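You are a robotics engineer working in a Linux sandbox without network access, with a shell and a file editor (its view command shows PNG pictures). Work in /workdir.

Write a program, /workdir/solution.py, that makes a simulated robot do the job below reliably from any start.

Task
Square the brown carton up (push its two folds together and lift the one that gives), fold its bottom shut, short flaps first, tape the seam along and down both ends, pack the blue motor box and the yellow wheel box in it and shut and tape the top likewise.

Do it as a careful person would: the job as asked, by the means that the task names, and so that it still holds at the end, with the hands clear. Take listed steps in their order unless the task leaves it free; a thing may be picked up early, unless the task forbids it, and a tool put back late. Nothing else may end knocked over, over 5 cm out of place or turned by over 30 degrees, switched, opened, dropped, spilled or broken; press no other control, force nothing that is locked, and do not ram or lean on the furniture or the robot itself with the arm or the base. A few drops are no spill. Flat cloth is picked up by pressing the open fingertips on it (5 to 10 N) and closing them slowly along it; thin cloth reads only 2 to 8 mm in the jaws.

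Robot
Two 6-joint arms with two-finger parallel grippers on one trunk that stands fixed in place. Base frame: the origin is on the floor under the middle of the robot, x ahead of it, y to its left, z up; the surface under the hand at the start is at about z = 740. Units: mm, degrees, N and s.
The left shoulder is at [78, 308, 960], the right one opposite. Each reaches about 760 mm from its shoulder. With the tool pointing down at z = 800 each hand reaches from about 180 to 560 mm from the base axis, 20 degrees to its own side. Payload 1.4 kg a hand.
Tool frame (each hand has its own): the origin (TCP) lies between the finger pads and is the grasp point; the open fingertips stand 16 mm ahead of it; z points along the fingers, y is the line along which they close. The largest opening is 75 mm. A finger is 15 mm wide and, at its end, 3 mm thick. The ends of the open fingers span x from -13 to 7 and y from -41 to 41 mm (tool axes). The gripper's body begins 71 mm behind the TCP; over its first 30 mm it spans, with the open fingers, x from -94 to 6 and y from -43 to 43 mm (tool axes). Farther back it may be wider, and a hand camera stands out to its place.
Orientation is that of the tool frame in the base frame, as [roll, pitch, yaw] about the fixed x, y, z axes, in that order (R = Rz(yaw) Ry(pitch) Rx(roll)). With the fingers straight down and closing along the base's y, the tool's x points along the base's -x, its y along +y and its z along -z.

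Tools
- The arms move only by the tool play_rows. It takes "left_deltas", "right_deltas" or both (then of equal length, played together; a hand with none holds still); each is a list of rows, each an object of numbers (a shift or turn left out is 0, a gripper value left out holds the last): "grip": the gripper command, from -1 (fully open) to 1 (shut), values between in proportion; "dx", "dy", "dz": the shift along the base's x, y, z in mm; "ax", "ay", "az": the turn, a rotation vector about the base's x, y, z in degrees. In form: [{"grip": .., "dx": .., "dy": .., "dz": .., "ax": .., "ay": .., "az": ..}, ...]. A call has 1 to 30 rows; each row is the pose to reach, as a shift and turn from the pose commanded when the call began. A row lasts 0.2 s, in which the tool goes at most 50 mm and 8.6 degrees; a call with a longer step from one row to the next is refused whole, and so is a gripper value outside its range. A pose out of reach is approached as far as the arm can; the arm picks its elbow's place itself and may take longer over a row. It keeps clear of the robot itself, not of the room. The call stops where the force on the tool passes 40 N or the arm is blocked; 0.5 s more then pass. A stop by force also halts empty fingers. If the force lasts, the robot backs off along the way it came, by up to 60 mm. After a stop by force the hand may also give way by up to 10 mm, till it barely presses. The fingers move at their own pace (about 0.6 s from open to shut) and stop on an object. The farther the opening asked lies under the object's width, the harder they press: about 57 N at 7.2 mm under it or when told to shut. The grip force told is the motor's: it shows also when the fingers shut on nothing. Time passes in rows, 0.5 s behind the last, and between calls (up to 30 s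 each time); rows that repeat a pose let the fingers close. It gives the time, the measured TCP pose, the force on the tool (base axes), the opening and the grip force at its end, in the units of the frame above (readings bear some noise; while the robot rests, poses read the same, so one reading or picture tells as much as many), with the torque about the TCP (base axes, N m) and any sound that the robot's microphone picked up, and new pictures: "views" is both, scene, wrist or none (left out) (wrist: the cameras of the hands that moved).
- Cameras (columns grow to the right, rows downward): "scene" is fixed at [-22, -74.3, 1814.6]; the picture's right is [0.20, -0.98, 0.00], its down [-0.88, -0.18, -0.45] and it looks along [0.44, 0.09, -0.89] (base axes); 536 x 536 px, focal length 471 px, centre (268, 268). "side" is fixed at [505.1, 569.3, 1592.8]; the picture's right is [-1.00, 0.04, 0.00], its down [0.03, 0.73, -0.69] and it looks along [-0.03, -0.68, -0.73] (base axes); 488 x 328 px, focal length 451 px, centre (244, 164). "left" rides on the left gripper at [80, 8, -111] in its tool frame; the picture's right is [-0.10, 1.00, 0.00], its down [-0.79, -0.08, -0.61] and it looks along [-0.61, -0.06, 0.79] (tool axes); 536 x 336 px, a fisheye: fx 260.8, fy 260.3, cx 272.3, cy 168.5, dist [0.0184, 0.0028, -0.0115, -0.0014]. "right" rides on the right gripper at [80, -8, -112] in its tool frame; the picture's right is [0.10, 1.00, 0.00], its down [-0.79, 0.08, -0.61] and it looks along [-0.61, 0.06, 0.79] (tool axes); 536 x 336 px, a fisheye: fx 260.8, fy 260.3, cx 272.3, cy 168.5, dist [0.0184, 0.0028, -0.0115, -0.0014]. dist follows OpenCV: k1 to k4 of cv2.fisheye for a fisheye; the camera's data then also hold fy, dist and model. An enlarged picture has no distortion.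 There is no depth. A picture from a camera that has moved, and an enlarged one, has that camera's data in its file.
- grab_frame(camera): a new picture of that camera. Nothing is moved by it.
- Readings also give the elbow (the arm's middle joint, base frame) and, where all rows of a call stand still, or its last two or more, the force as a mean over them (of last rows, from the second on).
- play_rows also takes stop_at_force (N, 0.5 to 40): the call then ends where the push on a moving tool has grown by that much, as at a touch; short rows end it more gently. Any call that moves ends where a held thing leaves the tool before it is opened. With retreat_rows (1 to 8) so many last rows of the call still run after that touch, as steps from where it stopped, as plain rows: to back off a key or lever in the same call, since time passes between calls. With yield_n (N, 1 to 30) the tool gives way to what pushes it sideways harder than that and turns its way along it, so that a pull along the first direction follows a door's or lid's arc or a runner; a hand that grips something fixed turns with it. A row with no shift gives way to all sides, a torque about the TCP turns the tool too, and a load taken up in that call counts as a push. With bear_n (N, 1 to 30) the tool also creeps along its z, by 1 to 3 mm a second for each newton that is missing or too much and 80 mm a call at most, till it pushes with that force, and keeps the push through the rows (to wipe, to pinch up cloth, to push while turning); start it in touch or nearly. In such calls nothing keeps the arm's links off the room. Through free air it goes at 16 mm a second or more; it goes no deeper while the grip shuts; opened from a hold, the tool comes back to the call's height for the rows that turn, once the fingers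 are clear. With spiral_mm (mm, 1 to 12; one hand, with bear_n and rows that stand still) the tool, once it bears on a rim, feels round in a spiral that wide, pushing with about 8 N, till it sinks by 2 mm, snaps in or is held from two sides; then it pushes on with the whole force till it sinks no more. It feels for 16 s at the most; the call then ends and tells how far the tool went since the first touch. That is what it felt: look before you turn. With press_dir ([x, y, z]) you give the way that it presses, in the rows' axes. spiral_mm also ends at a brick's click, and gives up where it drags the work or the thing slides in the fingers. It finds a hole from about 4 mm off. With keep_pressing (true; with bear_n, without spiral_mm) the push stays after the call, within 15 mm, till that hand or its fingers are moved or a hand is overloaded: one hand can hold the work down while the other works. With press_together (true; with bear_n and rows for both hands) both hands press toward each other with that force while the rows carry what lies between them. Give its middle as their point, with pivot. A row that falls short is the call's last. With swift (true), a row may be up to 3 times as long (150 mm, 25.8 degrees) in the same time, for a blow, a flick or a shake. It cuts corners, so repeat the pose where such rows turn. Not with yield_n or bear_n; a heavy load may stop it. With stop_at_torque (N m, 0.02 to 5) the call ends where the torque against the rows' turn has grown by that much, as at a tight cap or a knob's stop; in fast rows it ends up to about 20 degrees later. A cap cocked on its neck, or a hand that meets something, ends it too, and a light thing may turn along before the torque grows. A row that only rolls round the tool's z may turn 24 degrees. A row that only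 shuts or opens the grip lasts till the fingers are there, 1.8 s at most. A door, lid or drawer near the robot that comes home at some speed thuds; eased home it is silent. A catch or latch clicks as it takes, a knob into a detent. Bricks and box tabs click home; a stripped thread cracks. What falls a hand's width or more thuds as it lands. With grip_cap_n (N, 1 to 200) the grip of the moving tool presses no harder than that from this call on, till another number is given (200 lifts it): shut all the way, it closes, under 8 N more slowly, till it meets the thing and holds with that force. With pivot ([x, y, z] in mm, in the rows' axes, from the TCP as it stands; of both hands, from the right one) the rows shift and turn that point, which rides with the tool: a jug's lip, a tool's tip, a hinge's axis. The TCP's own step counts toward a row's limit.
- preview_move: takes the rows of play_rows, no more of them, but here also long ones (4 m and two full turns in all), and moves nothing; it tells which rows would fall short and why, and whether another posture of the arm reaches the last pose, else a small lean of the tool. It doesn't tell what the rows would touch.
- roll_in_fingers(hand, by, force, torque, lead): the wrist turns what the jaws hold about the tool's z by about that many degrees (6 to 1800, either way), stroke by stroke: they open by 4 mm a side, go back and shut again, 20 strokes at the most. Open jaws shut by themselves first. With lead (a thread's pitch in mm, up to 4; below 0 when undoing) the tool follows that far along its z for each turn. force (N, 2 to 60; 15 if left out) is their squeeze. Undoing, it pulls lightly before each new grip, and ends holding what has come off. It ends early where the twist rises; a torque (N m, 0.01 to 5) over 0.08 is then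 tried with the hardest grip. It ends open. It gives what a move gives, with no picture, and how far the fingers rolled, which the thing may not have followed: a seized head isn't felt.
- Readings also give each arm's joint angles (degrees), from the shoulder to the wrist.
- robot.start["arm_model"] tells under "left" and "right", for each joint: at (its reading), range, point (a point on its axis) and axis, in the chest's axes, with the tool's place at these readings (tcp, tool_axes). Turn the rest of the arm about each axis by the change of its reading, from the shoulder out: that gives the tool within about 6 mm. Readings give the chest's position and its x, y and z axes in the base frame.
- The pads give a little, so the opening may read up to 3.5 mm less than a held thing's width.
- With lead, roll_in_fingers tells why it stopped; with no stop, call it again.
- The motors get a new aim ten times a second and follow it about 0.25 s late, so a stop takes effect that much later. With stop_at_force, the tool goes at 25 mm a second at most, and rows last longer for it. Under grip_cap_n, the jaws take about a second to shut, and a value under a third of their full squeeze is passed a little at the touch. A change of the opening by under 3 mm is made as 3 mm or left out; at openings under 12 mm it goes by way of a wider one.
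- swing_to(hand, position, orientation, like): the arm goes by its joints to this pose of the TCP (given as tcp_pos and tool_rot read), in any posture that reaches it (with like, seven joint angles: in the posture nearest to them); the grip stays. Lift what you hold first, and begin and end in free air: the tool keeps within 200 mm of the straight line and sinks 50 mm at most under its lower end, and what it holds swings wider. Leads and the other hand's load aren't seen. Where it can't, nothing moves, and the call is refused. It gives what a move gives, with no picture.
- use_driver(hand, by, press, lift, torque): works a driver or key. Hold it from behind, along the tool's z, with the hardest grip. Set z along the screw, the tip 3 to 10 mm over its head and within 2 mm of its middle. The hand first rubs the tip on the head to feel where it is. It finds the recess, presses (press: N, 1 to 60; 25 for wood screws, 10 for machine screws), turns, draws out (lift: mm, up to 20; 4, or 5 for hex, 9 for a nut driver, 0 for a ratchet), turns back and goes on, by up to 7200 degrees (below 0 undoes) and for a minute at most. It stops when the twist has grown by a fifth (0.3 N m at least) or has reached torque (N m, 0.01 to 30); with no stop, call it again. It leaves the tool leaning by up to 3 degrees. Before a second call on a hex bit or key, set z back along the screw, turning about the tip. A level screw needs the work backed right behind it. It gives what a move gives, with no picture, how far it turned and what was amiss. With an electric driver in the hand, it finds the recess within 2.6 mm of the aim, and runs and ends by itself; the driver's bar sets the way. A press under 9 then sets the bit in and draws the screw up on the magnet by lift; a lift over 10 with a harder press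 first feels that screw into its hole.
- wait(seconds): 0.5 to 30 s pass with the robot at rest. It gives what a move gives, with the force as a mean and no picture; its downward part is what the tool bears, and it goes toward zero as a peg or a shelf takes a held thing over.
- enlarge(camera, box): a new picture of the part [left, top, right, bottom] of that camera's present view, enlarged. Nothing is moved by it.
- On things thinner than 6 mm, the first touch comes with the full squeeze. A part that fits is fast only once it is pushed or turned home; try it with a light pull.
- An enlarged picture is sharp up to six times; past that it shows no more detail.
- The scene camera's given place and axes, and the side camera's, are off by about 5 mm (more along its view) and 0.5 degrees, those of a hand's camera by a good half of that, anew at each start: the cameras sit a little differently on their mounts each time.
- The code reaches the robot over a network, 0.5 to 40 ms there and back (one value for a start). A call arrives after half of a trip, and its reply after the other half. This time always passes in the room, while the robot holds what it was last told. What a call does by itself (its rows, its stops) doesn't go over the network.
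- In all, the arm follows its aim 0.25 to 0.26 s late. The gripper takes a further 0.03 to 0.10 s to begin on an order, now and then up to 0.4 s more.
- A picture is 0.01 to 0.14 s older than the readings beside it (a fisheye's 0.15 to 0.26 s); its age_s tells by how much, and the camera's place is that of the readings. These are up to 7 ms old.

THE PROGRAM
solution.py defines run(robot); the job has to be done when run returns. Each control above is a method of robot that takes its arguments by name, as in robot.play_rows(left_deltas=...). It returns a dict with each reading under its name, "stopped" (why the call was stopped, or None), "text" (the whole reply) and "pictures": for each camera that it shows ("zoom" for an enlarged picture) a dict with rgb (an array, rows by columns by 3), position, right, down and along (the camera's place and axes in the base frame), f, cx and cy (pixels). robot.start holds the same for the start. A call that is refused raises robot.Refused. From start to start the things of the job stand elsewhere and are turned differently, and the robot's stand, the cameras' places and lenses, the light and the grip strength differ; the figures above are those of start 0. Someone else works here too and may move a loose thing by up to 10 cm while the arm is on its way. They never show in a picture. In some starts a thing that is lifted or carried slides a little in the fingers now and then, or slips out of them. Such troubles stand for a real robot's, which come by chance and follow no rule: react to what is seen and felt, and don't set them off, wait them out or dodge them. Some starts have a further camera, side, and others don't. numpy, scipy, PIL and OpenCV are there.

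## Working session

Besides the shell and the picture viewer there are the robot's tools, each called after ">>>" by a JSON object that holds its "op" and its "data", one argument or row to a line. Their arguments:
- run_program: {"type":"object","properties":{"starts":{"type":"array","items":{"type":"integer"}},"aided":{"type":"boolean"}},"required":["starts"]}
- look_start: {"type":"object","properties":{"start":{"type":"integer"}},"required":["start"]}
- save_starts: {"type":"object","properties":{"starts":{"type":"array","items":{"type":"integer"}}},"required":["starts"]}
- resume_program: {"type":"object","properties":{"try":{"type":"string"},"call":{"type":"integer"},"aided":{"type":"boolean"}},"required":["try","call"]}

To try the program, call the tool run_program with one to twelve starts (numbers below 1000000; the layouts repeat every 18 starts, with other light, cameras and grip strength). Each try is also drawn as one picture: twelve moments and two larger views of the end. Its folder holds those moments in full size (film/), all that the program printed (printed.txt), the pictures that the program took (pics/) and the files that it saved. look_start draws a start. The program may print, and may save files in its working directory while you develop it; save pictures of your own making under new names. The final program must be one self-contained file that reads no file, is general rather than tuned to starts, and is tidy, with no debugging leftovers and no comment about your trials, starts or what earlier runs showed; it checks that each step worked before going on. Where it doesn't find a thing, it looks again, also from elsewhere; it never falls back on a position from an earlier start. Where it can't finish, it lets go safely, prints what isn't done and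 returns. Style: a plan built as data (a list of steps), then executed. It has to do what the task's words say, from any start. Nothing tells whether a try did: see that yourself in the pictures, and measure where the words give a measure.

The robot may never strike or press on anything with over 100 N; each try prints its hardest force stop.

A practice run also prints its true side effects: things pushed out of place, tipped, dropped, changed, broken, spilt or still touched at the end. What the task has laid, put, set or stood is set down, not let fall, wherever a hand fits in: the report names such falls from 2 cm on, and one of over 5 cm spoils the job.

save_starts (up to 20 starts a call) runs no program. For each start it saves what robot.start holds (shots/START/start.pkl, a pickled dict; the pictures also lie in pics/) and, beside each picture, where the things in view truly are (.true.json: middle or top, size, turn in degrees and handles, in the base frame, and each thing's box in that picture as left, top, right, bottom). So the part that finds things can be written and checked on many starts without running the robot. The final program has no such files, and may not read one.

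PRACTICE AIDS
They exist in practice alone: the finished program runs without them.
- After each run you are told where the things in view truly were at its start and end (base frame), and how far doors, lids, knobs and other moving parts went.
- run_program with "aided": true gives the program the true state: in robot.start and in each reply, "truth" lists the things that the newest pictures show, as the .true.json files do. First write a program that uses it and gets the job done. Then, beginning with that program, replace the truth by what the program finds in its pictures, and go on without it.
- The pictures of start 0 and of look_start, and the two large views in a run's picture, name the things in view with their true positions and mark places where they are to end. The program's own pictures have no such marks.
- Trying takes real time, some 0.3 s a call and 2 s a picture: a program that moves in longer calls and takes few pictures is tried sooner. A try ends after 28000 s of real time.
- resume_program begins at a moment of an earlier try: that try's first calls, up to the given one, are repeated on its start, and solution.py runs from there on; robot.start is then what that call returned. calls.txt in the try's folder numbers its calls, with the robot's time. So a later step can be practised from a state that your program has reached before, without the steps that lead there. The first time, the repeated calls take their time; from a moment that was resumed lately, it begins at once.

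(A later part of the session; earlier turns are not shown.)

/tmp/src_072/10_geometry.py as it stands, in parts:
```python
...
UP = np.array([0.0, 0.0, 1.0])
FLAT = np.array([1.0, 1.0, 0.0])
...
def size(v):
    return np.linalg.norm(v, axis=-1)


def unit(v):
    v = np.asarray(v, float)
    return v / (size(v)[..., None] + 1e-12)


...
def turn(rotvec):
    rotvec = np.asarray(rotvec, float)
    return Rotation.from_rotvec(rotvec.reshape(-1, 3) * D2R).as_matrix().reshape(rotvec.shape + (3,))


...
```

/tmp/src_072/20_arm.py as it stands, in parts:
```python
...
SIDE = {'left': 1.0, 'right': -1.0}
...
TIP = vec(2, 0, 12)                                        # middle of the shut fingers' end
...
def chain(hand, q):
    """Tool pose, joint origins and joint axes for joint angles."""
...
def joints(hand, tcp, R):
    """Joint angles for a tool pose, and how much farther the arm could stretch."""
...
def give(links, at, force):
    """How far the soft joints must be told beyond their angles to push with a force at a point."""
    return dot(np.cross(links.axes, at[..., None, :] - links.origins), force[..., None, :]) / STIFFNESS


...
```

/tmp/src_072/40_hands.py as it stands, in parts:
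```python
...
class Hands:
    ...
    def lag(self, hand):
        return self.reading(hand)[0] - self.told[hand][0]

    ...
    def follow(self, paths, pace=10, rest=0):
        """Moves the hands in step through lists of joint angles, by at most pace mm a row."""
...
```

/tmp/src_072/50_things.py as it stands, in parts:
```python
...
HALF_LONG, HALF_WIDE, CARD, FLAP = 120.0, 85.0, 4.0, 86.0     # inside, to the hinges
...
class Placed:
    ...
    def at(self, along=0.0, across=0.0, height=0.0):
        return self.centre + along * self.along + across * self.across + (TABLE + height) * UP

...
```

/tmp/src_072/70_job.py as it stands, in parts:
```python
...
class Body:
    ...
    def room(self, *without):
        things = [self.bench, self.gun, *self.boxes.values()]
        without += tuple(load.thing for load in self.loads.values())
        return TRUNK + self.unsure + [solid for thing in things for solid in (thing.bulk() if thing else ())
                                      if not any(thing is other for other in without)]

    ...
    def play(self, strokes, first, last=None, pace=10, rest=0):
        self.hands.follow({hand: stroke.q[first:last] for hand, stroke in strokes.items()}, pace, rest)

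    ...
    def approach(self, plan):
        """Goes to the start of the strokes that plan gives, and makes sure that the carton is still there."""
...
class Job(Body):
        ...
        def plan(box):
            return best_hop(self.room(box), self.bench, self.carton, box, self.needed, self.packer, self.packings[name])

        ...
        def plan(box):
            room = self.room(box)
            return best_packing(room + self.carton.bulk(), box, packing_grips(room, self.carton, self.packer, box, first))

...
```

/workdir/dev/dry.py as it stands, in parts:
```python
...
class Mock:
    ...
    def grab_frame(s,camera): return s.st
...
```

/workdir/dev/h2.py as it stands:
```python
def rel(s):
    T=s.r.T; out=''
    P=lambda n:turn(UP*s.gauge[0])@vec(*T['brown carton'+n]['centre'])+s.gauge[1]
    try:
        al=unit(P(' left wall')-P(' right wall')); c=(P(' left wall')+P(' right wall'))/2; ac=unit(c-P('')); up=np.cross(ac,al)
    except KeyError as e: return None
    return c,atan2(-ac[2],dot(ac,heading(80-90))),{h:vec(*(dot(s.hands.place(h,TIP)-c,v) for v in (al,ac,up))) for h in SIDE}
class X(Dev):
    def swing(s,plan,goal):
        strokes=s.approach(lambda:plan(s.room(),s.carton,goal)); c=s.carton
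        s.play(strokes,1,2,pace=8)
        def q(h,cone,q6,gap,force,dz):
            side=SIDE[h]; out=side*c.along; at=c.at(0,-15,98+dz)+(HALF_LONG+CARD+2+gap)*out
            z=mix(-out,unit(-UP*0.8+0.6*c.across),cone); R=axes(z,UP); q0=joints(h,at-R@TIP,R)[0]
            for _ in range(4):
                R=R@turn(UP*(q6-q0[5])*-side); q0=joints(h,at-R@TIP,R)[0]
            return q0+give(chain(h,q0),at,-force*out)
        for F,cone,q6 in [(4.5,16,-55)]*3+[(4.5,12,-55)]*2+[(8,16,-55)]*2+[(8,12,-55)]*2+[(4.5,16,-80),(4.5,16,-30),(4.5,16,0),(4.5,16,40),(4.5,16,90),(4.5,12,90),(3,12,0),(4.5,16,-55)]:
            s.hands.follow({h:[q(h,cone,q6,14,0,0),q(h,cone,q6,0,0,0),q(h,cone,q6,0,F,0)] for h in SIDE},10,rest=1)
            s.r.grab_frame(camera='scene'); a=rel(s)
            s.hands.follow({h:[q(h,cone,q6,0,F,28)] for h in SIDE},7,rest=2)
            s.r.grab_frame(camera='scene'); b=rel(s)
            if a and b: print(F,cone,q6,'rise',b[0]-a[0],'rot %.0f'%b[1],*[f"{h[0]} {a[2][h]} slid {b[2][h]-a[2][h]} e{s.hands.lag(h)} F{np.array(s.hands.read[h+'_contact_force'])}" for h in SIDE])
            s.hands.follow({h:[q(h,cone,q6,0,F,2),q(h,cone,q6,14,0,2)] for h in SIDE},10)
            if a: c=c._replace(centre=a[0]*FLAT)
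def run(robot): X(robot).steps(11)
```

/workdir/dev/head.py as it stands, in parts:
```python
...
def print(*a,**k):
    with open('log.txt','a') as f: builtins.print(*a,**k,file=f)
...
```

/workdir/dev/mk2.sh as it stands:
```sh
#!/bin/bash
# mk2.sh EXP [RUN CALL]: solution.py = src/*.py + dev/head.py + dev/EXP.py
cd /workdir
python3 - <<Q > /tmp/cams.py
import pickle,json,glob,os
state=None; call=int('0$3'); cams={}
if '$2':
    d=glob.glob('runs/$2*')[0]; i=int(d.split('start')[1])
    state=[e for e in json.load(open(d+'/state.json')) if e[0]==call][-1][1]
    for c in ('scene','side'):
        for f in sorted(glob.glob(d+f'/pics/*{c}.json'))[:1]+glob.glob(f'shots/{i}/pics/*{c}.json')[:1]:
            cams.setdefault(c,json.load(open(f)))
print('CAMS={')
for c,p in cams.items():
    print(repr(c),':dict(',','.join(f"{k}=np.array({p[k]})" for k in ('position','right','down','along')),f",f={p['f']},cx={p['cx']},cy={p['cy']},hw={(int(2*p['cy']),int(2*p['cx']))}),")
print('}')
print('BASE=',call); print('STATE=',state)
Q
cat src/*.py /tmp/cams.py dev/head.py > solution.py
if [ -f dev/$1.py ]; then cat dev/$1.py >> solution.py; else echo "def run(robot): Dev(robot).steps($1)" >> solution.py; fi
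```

```bash
cd /workdir; python3 - <<'E'
s=open('dev/h2.py').read()
s=s[:s.index('class X')]+'''class X(Dev):
    def swing(s,plan,goal):
        strokes=s.approach(lambda:plan(s.room(),s.carton,goal)); c=s.carton
        s.play(strokes,1,2,pace=8)
        R0={h:chain(h,strokes[h].q[2]).R for h in SIDE}; print({h:(100*R0[h][:,2]@np.column_stack([c.along,c.across,UP]),strokes[h].q[2]) for h in SIDE})
        def q(h,scale,spin,gap,force,dz):
            side=SIDE[h]; out=side*c.along; at=c.at(0,-15,96+dz)+(HALF_LONG+CARD+2+gap)*out
            z=R0[h][:,2]; ax=np.cross(z,-out); R=turn(unit(ax)*np.degrees(np.arcsin(size(ax)))*(1-scale))@R0[h]@turn(UP*-side*spin)
            q0=joints(h,at-R@TIP,R)[0]
            return q0+give(chain(h,q0),at,-force*out)
        for F,scale,spin,steps in [(4.5,1,15,3),(4.5,1,0,1),(4.5,1,15,1),(4.5,1,0,3),(4.5,1,45,1),(8,1,15,3),(8,1,45,1),(4.5,0.7,15,3),(4.5,0.7,45,1),(4.5,1.25,0,1),(4.5,1.5,0,1),(4.5,1,15,3),(4.5,1,0,1)]:
            s.hands.follow({h:[q(h,scale,0,14,0,0),q(h,scale,0,0,0,0),q(h,scale,0,0,F,0)] for h in SIDE},10,rest=1)
            s.r.grab_frame(camera='scene'); a=rel(s)
            for u in np.linspace(0,1,steps+1)[1:]: s.hands.follow({h:[q(h,scale,spin*u,0,F,33*u)] for h in SIDE},7)
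            s.r.grab_frame(camera='scene'); b=rel(s)
            if a and b: print(F,scale,spin,steps,'rise',b[0]-a[0],'rot %.0f'%b[1],*[f"{h[0]} {a[2][h]} slid {b[2][h]-a[2][h]} e{s.hands.lag(h)} F{np.array(s.hands.read[h+'_contact_force'])}" for h in SIDE])
            s.hands.follow({h:[q(h,scale,0,0,F,2),q(h,scale,0,14,0,2)] for h in SIDE},10)
            s.r.grab_frame(camera='scene'); a=rel(s)
            if a: c=c._replace(centre=a[0]*FLAT)
def run(robot): X(robot).steps(11)
'''
open('dev/h2.py','w').write(s)
E
bash dev/mk2.sh h2 072_start69 370
```

```text
(no output)
```

>>> {"op": "resume_program", "data": {
  "try": "072_start69",
  "call": 370,
  "aided": true
}}

```text
start 69: the program ran to its end; ended at 921 s after 126 calls; force stops 0; side effects: none; picture: runs/077_start69/film.png
truly, at the start (base frame, mm): brown carton middle [470.0, -138.0, 742.0], turned -135.0 degrees; blue motor box middle [746.0, -37.0, 764.0], turned -169.0 degrees; brown carton inside top [439.0, -106.0, 828.0], turned -135.0 degrees; yellow wheel box middle [548.0, 137.0, 760.0], turned 106.0 degrees; brown carton back bottom flap middle [284.0, -192.0, 752.0], turned to 0.0 degrees (shut 90.0, open 0.0); brown carton right bottom flap middle [262.0, -219.0, 745.0], turned to -0.0 degrees (shut 90.0, open 0.0); brown carton back wall middle [350.0, -258.0, 752.0], turned to 178.0 degrees (shut 90.0, open 0.0); brown carton right wall middle [325.0, -283.0, 745.0], turned to 2.0 degrees (shut 90.0, open 0.0); brown carton front bottom flap middle [404.0, -71.0, 742.0], turned to 0.0 degrees (shut 90.0, open 0.0); brown carton left bottom flap middle [431.0, -49.0, 749.0], turned to 0.0 degrees (shut 90.0, open 0.0); brown carton back top flap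 middle [417.0, -324.0, 752.0], turned to 0.0 degrees (shut 90.0, open 0.0); brown carton right top flap middle [389.0, -346.0, 745.0], turned to -0.0 degrees (shut 90.0, open 0.0); brown carton left wall middle [495.0, -113.0, 749.0], turned to 2.0 degrees (shut 90.0, open 0.0); brown carton front top flap middle [537.0, -204.0, 742.0], turned to 0.0 degrees (shut 90.0, open 0.0); brown carton left top flap middle [559.0, -176.0, 749.0], turned to 0.0 degrees (shut 90.0, open 0.0); red tape gun middle [183.0, -460.0, 769.0], turned -35.0 degrees
truly, at the end (base frame, mm): brown carton middle [368.0, -78.0, 876.0], turned -103.0 degrees; blue motor box middle [284.0, -703.0, 764.0], turned 138.0 degrees; brown carton inside top [453.0, -98.0, 921.0], turned -103.0 degrees; brown carton right wall middle [426.0, -214.0, 876.0], turned to 91.7 degrees (shut 90.0, open 0.0); brown carton left wall middle [481.0, 23.0, 876.0], turned to 91.7 degrees (shut 90.0, open 0.0); brown carton right top flap middle [426.0, -214.0, 787.0], turned to -0.1 degrees (shut 90.0, open 0.0); brown carton left top flap middle [481.0, 23.0, 787.0], turned to 0.8 degrees (shut 90.0, open 0.0); brown carton left bottom flap middle [472.0, -19.0, 923.0], turned to 89.8 degrees (shut 90.0, open 0.0); brown carton right bottom flap middle [434.0, -172.0, 922.0], turned to 91.3 degrees (shut 90.0, open 0.0); brown carton front bottom flap middle [410.0, -88.0, 927.0], turned to 90.1 degrees (shut 90.0, open 0.0); brown carton front top flap middle [368.0, -79.0, 783.0], turned to 0.6 degrees (shut 90.0, open 0.0); brown carton back bottom flap middle [496.0, -103.0, 927.0], turned to 89.8 degrees (shut 90.0, open 0.0); brown carton back wall middle [538.0, -112.0, 876.0], turned to 88.3 degrees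 (shut 90.0, open 0.0); brown carton back top flap middle [538.0, -112.0, 783.0], turned to 1.0 degrees (shut 90.0, open 0.0); leaflet middle [621.0, -409.0, 873.0], turned -135.0 degrees; red tape gun middle [131.0, -564.0, 769.0], turned 1.0 degrees
truly, parts that move: brown carton back bottom flap turns from 90 (shut) to 0 (open) degrees: 0 at the start, 0 to 90.3 on the way, 89.8 at the end; brown carton right bottom flap turns from 90 (shut) to 0 (open) degrees: -0 at the start, -0 to 92.7 on the way, 91.3 at the end; brown carton back wall turns from 90 (shut) to 0 (open) degrees: 178 at the start, 88.3 to 178 on the way, 88.3 at the end; brown carton right wall turns from 90 (shut) to 0 (open) degrees: 2 at the start, 2 to 91.7 on the way, 91.7 at the end; brown carton front bottom flap turns from 90 (shut) to 0 (open) degrees: 0 at the start, 0 to 90.3 on the way, 90.1 at the end; brown carton left bottom flap turns from 90 (shut) to 0 (open) degrees: 0 at the start, 0 to 90.5 on the way, 89.8 at the end; brown carton back top flap turns from 90 (shut) to 0 (open) degrees: 0 at the start, -1.1 to 1.8 on the way, 1 at the end; brown carton right top flap turns from 90 (shut) to 0 (open) degrees: -0 at the start, -0.1 to -0 on the way, -0.1 at the end
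[496] end t=921
```

```bash
cd /workdir; cat runs/077_start69/log.txt | sed 's/  */ /g; s/\. / /g; s/\.\]/]/g; s/\[ /[/g'| cut -c1-200 | tail -16
```

```text
 [397] carton [485 -53] 82 ['bottom', 90, 90, 0] seen 0.99 share 0.92 ERR [1 2] 1.1 w 91/91 B 90/92/90/90 T 1/0/0/- t90
{'left': (array([-96., 5., -27]), array([8., 52., 81., 35., 16., -54])), 'right': (array([96., -5., -27]), array([-5., 47., 93., 43., 16., -52]))}
4.5 1 15 3 rise [-7 0 2] rot -0 l [131 -12 -41] slid [1 -0 31] e[4 7 -7] F[5 6 -2] r [-125 -18 -41] slid [1 12 25] e[-1 -5 -8] F[2 -8 -2]
4.5 1 0 1 rise [0 -0 29] rot -0 l [130 -19 -41] slid [1 1 1] e[4 7 -8] F[1 6 -2] r [-124 -13 -40] slid [-1 -1 1] e[-0 -5 -7] F[-4 -4 -2]
4.5 1 15 1 rise [-6 0 1] rot -0 l [130 -18 -41] slid [1 5 30] e[4 7 -8] F[3 7 -1] r [-124 -14 -41] slid [-0 5 26] e[-2 -5 -10] F[-1 -6 -2]
4.5 1 0 3 rise [-0 0 30] rot 0 l [130 -19 -42] slid [0 0 1] e[4 7 -7] F[2 6 -3] r [-124 -14 -41] slid [-0 1 -0] e[-0 -6 -9] F[-1 -6 -2]
4.5 1 45 1 rise [-0 1 6] rot 2 l [130 -20 -40] slid [-1 4 27] e[5 5 -5] F[-3 4 1] r [-124 -13 -41] slid [0 -1 20] e[-1 -4 -7] F[-3 -4 -0]
8 1 15 3 rise [-4 0 0] rot -0 l [129 -19 -39] slid [1 3 29] e[8 8 -9] F[2 10 -0] r [-123 -14 -41] slid [-0 4 30] e[-2 -7 -10] F[2 -12 -2]
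8 1 45 1 rise [-1 -1 2] rot 0 l [129 -20 -41] slid [-0 3 29] e[6 6 -7] F[7 9 -3] r [-124 -11 -41] slid [1 -1 26] e[-2 -6 -10] F[-0 -9 -2]
4.5 0.7 15 3 rise [8 -1 24] rot 15 l [130 -20 -39] slid [0 3 -2] e[4 5 -5] F[-1 5 -0] r [-124 -13 -40] slid [-0 -1 1] e[-3 -4 -8] F[-5 -2 0]
4.5 0.7 45 1 rise [12 -2 20] rot 17 l [130 -20 -39] slid [-1 -1 1] e[4 4 -4] F[-7 4 1] r [-124 -14 -40] slid [-0 -2 5] e[-2 -3 -6] F[-4 -1 1]
4.5 1.25 0 1 rise [0 0 0] rot -0 l [131 -16 -42] slid [0 0 33] e[5 8 -6] F[2 6 -2] r [-125 -13 -42] slid [-0 -0 31] e[-2 -6 -7] F[-2 -6 -2]
4.5 1.5 0 1 rise [-0 0 0] rot -0 l [131 -18 -42] slid [-0 1 31] e[5 8 -8] F[1 7 -2] r [-125 -12 -42] slid [-0 -0 32] e[-1 -6 -8] F[-2 -8 -2]
4.5 1 15 3 rise [-1 -1 1] rot -0 l [130 -18 -39] slid [0 1 25] e[6 5 -7] F[3 6 -2] r [-125 -14 -40] slid [-0 1 28] e[-2 -6 -8] F[-2 -6 -1]
4.5 1 0 1 rise [-0 0 28] rot 1 l [130 -20 -40] slid [1 0 1] e[4 7 -7] F[2 6 -3] r [-124 -13 -41] slid [-1 1 -0] e[-2 -5 -9] F[0 -7 -4]
[496] end t=921
```

```bash
cd /workdir; cat src/65_places.py; sed -n 283,295p src/70_job.py
```

```text
# ------------------------------------------------------------------------------------------- places
# Where the work is done, chosen so that both arms reach it and have room.

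def radius(hand, at):
    return size((at - MOUNT[hand]) * FLAT)


def outline(solids):
    """Points all over the floor plan of some blocks."""
    spread = np.array([(x / 6, y / 4, 0) for x in range(-6, 7) for y in range(-4, 5)
                       if abs(x) == 6 or abs(y) == 4 or x % 3 == y % 2 == 0])
    return np.vstack([centre + (spread * half) @ R.T for centre, R, half in solids])


def elbow_room(sleeve):
    """The patch of table that squaring the carton up takes."""
    return block(sleeve.at(-HALF_WIDE), sleeve.yaw, 2 * (HALF_LONG + HALF_WIDE + 65), sleeve.BREADTH + 40, 300)


def work_patches(work, upright):
    """The patches of table that turning the carton and holding it by its ends take."""
    return [block(work + UP * TABLE, yaw, 440, 185, 300) for yaw in (0, 45, 90, 135)] \
        + [block(upright.at(), upright.yaw, 480, 230, 300)]


def in_the_way(thing, solids, gap=0):
    return distance(outline(thing.bulk()), solids).min() < gap


def cramped(room, bench, spots):
    """A cost for standing the carton too near the table's edge, the leaflet or the robot."""
    return 0.06 * over(135, bench.inset(spots)) + 0.3 * over(170, distance(spots + TABLE * UP, bench.board.bulk())) \
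        + 0.1 * over(210, distance(spots + 900 * UP, room))


def work_place(room, bench):
    """The centre at which the carton is to stand, its yaw for taping, and the hold on the gun."""
    spots = lattice(vec(450, -70, 0), 150, 12)
    rough = cramped(room, bench, spots) + 0.004 * over(radius('left', spots), 510) + 0.01 * over(radius('right', spots), 465)
    options = []
    for k in np.flatnonzero(rough < rough.min() + 50):
        for skew, hold in itertools.product((-4, 0, 4, 8), HOLDS):
            yaw = bearing(MOUNT['left'] - spots[k]) + skew
            cost = rough[k] + hold.cost + 0.3 * (skew - 4) ** 2 + 3 * tape_stroke(room, Carton(spots[k], yaw, 'top'), hold).cost
            options.append((cost, k, yaw, hold))

    def whole_cost(option):
        cost, k, yaw, hold = option
        bottom, top = (Carton(spots[k], yaw, end) for end in RIM)
        steady = [stroke for carton in (bottom, top)
                  for stroke in steady_strokes(room, carton, hold, tape_stroke(room, carton, hold))]
        return cost + 3 * tape_stroke(room, bottom, hold).cost + sum(stroke.cost for stroke in steady) \
            + total({hand: long_stroke(room, top, hand) for hand in SIDE}) + hold_stroke(room, top).cost

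    _, k, yaw, hold = min(sorted(options)[:40:2], key=whole_cost)
    return spots[k], yaw, hold


def packing_place(room, bench, work, hand):
    """The nearest place to the work place at which a hand reaches into the carton."""
    spots = lattice(work, 200, 8)
    return spots[np.argmin(size(spots - work) + 0.2 * over(radius(hand, spots), 455) + cramped(room, bench, spots))]


def opening_place(room, bench, work, flat, boxes):
    """Where the flat carton is to lie while it is squared up and lifted."""
    options = []
    for centre in lattice(work + vec(0, 60, 0), 180, 15):
        for skew in (-8, -4, 0, 4):
            sleeve = flat._replace(centre=centre, yaw=square_yaw(centre) + skew)
            left, right = sleeve.corner(1, 0), sleeve.corner(-1, 1)
            cost = 0.1 * skew ** 2 + 0.0004 * size(centre - work) ** 2 + 0.0002 * size(centre - flat.centre) ** 2 \
                + 0.05 * over(60, bench.margin(left)) + 0.05 * over(105, bench.inset(centre)) \
                + 0.01 * over(radius('left', left), 590) + 0.02 * over(330, radius('right', right)) \
                + 0.01 * over(390, centre[0]) + 0.15 * shortfall(distance(outline(sleeve.bulk()), room).min() - 8, 22) \
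                + 0.02 * over(110, distance(right + 40 * UP, room)) \
                + 25 * sum(in_the_way(box, [elbow_room(sleeve)]) for box in boxes)
            options.append((cost, len(options), sleeve))
    return min((cost + anvil_stroke(room, sleeve).cost + raise_stroke(room, sleeve).cost
                + total(stand_strokes(room, sleeve._replace(angle=90), squarely(work, 'bottom'))), k, sleeve)
               for cost, k, sleeve in sorted(options)[:60:4])[2]


def gun_place(room, bench, work, gun, hold):
    """A place near the gun's own at which it lies so that the right hand can pick it up for taping."""
    options = []
    for hub in lattice(gun.place(HUB), 160, 40):
        for skew in (65, 80, 95, 110):
            yaw = bearing(hub - MOUNT['right']) + skew
            goal = Gun(hub - turn(UP * yaw) @ HUB, yaw)
            way = outline([solid for pose in between(gun, goal) for solid in pose.bulk()])
            cost = 0.0004 * size(hub - gun.place(HUB) * FLAT) ** 2 + 0.002 * (yaw - gun.yaw) ** 2 \
                + 0.05 * over(90, bench.margin(hub)) + 0.1 * over(25, distance(way, room).min()) \
                + 0.02 * over(240, size((outline(goal.bulk()) - work) * FLAT).min()) \
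                + 0.01 * over(290, radius('right', goal.place(hold.grip))) + 0.01 * over(radius('right', hub), 430)
            options.append((cost, len(options), goal))
    options = [(cost + gun_stroke(room, goal, hold).cost, k, goal) for cost, k, goal in sorted(options)[:60]]
    return min((cost + drag_stroke(room, gun, goal).cost, k, goal) for cost, k, goal in sorted(options)[:8])[2]


def packing_grips(room, carton, hand, box, first):
    """The holds with which a box can be lowered into the carton, each with its stroke."""
    grips = [Grip(hand, 0, pitch, offset) for pitch in (0, -8, 8, 16) for offset in (0, -14, 14)]
    options = [(grip, pack_stroke(room, carton, box, grip, first)) for grip in grips]
    return [(grip, stroke) for grip, stroke in options if stroke.margin > -3]


def best_packing(room, box, options, least=4):
    """The best of these holds for the box as it lies: its cost, the hold, and its two strokes."""
    plans = [(grip, grasp_stroke(room, box, grip), pack) for held, pack in options
             for grip in (held, held._replace(flip=180))]
    return min(((grip.cost + grasp.cost + pack.cost, grip, grasp, pack) for grip, grasp, pack in plans
                if grasp.margin > least), key=lambda plan: plan[0], default=None)


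def free_spots(room, bench):
    spots = lattice(vec(350, -100, 0), 750, 25)
    return spots[(bench.margin(spots) > 55) & (distance(spots + UP * (TABLE + 5), room) > 65)]


def waiting_cost(room, bench, needed, hand, spots):
    """How ill spots suit a box that waits to be packed by a hand."""
    low = spots + UP * (TABLE + 25)
    return 0.01 * over(radius(hand, spots), 430) + 0.02 * over(260, radius(hand, spots)) \
        + 150 * (distance(low, needed) < 55) + 0.02 * over(90, np.maximum(distance(low, needed), 55)) \
        + 0.02 * over(100, distance(low, room)) + 0.02 * over(170, distance(low, TRUNK)) \
        + 0.02 * over(80, bench.margin(spots))


def grasps(room, box, hand):
    """The best few holds that a hand has on a box, each with its cost."""
    grips = [Grip(hand, flip, pitch, offset, *skew) for flip in (0, 180)
             for pitch in (-63, -59, *range(-54, 55, 9), 59, 63) for offset in ((0,) if abs(pitch) < 50 else (0, -24, 24))
             for skew in ((0, 0), (14, 0), (-14, 0), (0, 14), (0, -14))]
    strokes = ((grip, grasp_stroke(room, box, grip)) for grip in grips)
    return sorted((grip.cost + stroke.cost, grip) for grip, stroke in strokes if stroke.margin > 4)[:3]


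def hops(room, box, hand, spots, costs, packer):
    """Ways for a hand to move a box to one of some spots: cost, hold and goal, the best first."""
    plans = []
    for cost, grip in grasps(room, box, hand):
        for k in np.argsort(costs + 0.1 * over(radius(hand, spots), 450 + 4 * abs(grip.pitch)))[:32:2]:
            for skew in range(0, 360, 20):
                goal = box._replace(centre=spots[k], yaw=bearing(spots[k] - MOUNT[packer]) + skew)
                lay = grasp_stroke(room, goal, grip)
                if lay.margin > 4:
                    plans.append((costs[k] + cost + lay.cost + 30 * sin(skew) ** 2, grip, goal))
    return sorted(plans, key=lambda plan: plan[0])


def best_hop(room, bench, carton, box, needed, packer, packings):
    """The move that takes a box off the needed patches to where the packing hand can pack it. If only the other
    hand reaches the box, that one hands it over, on the table or on the flat carton."""
    flat = isinstance(carton, Sleeve)
    spots = free_spots(room + carton.bulk(), bench)
    spots = spots[size(spots - box.centre) > 40]
    room = room if flat else room + carton.bulk()
    plans = hops(room, box, packer, spots, waiting_cost(room, bench, needed, packer, spots)
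                 + 0.01 * size(spots - box.centre), packer)
    fitting = (plan for gap in (12, 4) for plan in plans[:150]
               if not in_the_way(plan[2], needed, gap) and best_packing(room, plan[2], packings, gap))
    if not plans:
        spots = np.vstack([spots] + [carton.at(along, across, carton.thickness(along) - 2 - TABLE) for along in
                                     range(-230, 61, 29) for across in range(-75, 76, 25) if flat])
        plans = hops(room, box, OTHER[packer], spots, 0.003 * over(radius(packer, spots), 450) + spots[:, 2], packer)
        fitting = (plan for plan in plans[:40:4] if grasps(room, plan[2], packer))
    return next(itertools.chain(fitting, plans), None)


        patches = work_patches(self.work, self.upright)
        if isinstance(self.carton, Sleeve):
            parked = gun_place(self.room(self.gun, *self.boxes.values()), self.bench, self.work, self.gun, self.hold)
            patches += [elbow_room(self.opening)] + [solid for pose in between(self.carton, self.opening)
                                                     + between(self.gun, parked) for solid in pose.bulk()]
        return patches

    def packable(self, name):
        box = self.boxes[name]
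        return best_packing(self.room(box), box, self.packings[name]) is not None

    def clear_boxes(self):
        """Moves the boxes, nearest first, till each is out of the way and can be packed from where it is."""
```

```bash
cd /workdir; grep -h "tape gun\|^\[[0-9]*\] [0-9]* \|boss\|Could not" runs/072_start47/log.txt | sed 's/  */ /g; s/\. / /g; s/\.\]/]/g; s/\[ /[/g' | cut -c1-130 | head -70
```

```text
[0] 0 find the table t=0
[5] 1 calibrate the arms and cameras t=5
[64] 2 find the things t=123
 [70] seek tape gun [20 -443] 307 seen 0.52 share 0.90 ERR [-11 -1] -6.4 <<<
 [74] seek tape gun [21 -441] 302 seen 0.63 share 0.88 ERR [-10 1] -11.1 <<<
 [78] seek tape gun [14 -446] 312 seen 0.69 share 0.86 ERR [-17 -4] -0.8 <<<
 [82] seek tape gun [16 -442] 307 seen 0.65 share 0.87 ERR [-15 -0] -6.0 <<<
 [86] seek tape gun [16 -442] 307 seen 0.65 share 0.87 ERR [-15 -0] -6.0 <<<
 [90] seek tape gun [16 -442] 307 seen 0.66 share 0.87 ERR [-15 -0] -6.0 <<<
 [94] seek tape gun [24 -435] 292 seen 0.58 share 0.92 ERR [7 7] -20.1 <<<
[94] 3 clear the work place t=194
[123] 4 bring the flat carton within reach t=301
Could not bring the flat carton within reach: the flat carton does not slide.
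Could not bring the flat carton within reach: the flat carton does not slide.
[482] 5 square the carton up t=732
[553] 6 stand it with its bottom up t=848
[576] 7 fold the short bottom flaps t=897
[621] 8 fold the long bottom flaps t=981
[661] 9 tape the bottom t=1063
 [665] tape gun [28 -438] -66 seen 0.43 share 0.99 ERR [11 4] -18.2 <<<
 [669] seek tape gun [21 -446] 311 seen 0.43 share 0.99 ERR [3 -4] -1.0
 [673] seek tape gun [22 -441] 301 seen 0.49 share 0.92 ERR [5 2] -11.1 <<<
 [677] seek tape gun [21 -440] 299 seen 0.49 share 0.92 ERR [3 2] -12.9 <<<
 [681] seek tape gun [24 -437] 292 seen 0.54 share 0.92 ERR [7 5] -20.6 <<<
 [685] seek tape gun [24 -437] 292 seen 0.54 share 0.92 ERR [7 5] -20.6 <<<
 [689] seek tape gun [18 -442] 305 seen 0.60 share 0.90 ERR [0 0] -7.0 <<<
 [692] tape gun [29 -437] -70 seen 0.46 share 0.99 ERR [12 5] -21.7 <<<
 [696] seek tape gun [15 -455] 327 seen 0.46 share 0.99 ERR [-3 -13] 14.5 <<<
 [700] seek tape gun [25 -439] 295 seen 0.53 share 0.91 ERR [8 3] -17.7 <<<
 [704] seek tape gun [21 -440] 298 seen 0.54 share 0.91 ERR [3 3] -14.2 <<<
 [708] seek tape gun [22 -438] 295 seen 0.53 share 0.92 ERR [5 4] -17.0 <<<
 [712] seek tape gun [22 -438] 295 seen 0.53 share 0.92 ERR [5 4] -17.0 <<<
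 [716] seek tape gun [24 -437] 292 seen 0.55 share 0.91 ERR [7 6] -19.9 <<<
 [719] tape gun [28 -438] -67 seen 0.47 share 0.99 ERR [11 4] -19.5 <<<
 [723] seek tape gun [16 -454] 324 seen 0.47 share 0.99 ERR [-1 -11] 11.3 <<<
 [728] seek tape gun [24 -441] 300 seen 0.50 share 0.93 ERR [7 1] -12.2 <<<
 [732] seek tape gun [21 -441] 301 seen 0.50 share 0.91 ERR [3 1] -11.4 <<<
 [736] seek tape gun [22 -439] 297 seen 0.53 share 0.91 ERR [4 3] -14.7 <<<
 [740] seek tape gun [22 -439] 297 seen 0.53 share 0.91 ERR [4 3] -14.7 <<<
 [744] seek tape gun [65 -434] 228 seen 0.50 share 0.90 ERR [48 8] -84.0 <<<
 [748] seek tape gun [65 -434] 228 seen 0.50 share 0.90 ERR [48 8] -84.0 <<<
 [752] seek tape gun [65 -434] 228 seen 0.50 share 0.90 ERR [48 8] -84.0 <<<
 [756] seek tape gun [65 -434] 228 seen 0.50 share 0.90 ERR [48 8] -84.0 <<<
Could not tape the bottom: the tape gun is nowhere to be seen.
TROUBLE in 9 : the tape gun is nowhere to be seen
 [773] tape gun [27 -440] -64 seen 0.47 share 0.99 ERR [9 3] -16.1 <<<
 [777] seek tape gun [17 -451] 319 seen 0.47 share 0.99 ERR [-0 -9] 7.1 <<<
 [781] seek tape gun [26 -439] 295 seen 0.53 share 0.91 ERR [8 4] -17.4 <<<
 [785] seek tape gun [21 -439] 298 seen 0.54 share 0.91 ERR [3 3] -13.8 <<<
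 [789] seek tape gun [63 -436] 227 seen 0.48 share 0.92 ERR [46 7] -85.4 <<<
 [793] seek tape gun [63 -436] 227 seen 0.48 share 0.92 ERR [46 7] -85.4 <<<
 [797] seek tape gun [65 -435] 227 seen 0.47 share 0.91 ERR [47 8] -84.9 <<<
 [801] seek tape gun [65 -434] 228 seen 0.53 share 0.91 ERR [47 8] -84.0 <<<
 [805] seek tape gun [65 -434] 228 seen 0.53 share 0.91 ERR [47 8] -84.0 <<<
 [809] seek tape gun [65 -434] 228 seen 0.53 share 0.91 ERR [47 8] -84.0 <<<
Could not tape the bottom: the tape gun is nowhere to be seen.
TROUBLE in 9 : the tape gun is nowhere to be seen
 [826] tape gun [25 -441] -61 seen 0.46 share 0.99 ERR [8 2] -13.3 <<<
 [830] seek tape gun [17 -452] 320 seen 0.46 share 0.99 ERR [-1 -10] 7.9 <<<
 [834] seek tape gun [19 -442] 302 seen 0.49 share 0.90 ERR [2 1] -10.6 <<<
 [838] seek tape gun [19 -441] 300 seen 0.49 share 0.92 ERR [2 1] -11.8 <<<
 [842] seek tape gun [20 -440] 298 seen 0.51 share 0.93 ERR [2 3] -14.4 <<<
 [846] seek tape gun [20 -440] 298 seen 0.51 share 0.93 ERR [2 3] -14.4 <<<
 [850] seek tape gun [21 -439] 297 seen 0.53 share 0.89 ERR [3 4] -15.6 <<<
 [854] seek tape gun [21 -439] 297 seen 0.53 share 0.89 ERR [4 3] -15.3 <<<
 [858] seek tape gun [65 -435] 227 seen 0.49 share 0.89 ERR [47 8] -85.5 <<<
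 [862] seek tape gun [65 -435] 227 seen 0.49 share 0.89 ERR [47 8] -85.5 <<<
Could not tape the bottom: the tape gun is nowhere to be seen.
TROUBLE in 9 : the tape gun is nowhere to be seen
 [880] tape gun [27 -439] -64 seen 0.46 share 0.99 ERR [9 3] -16.3 <<<
```

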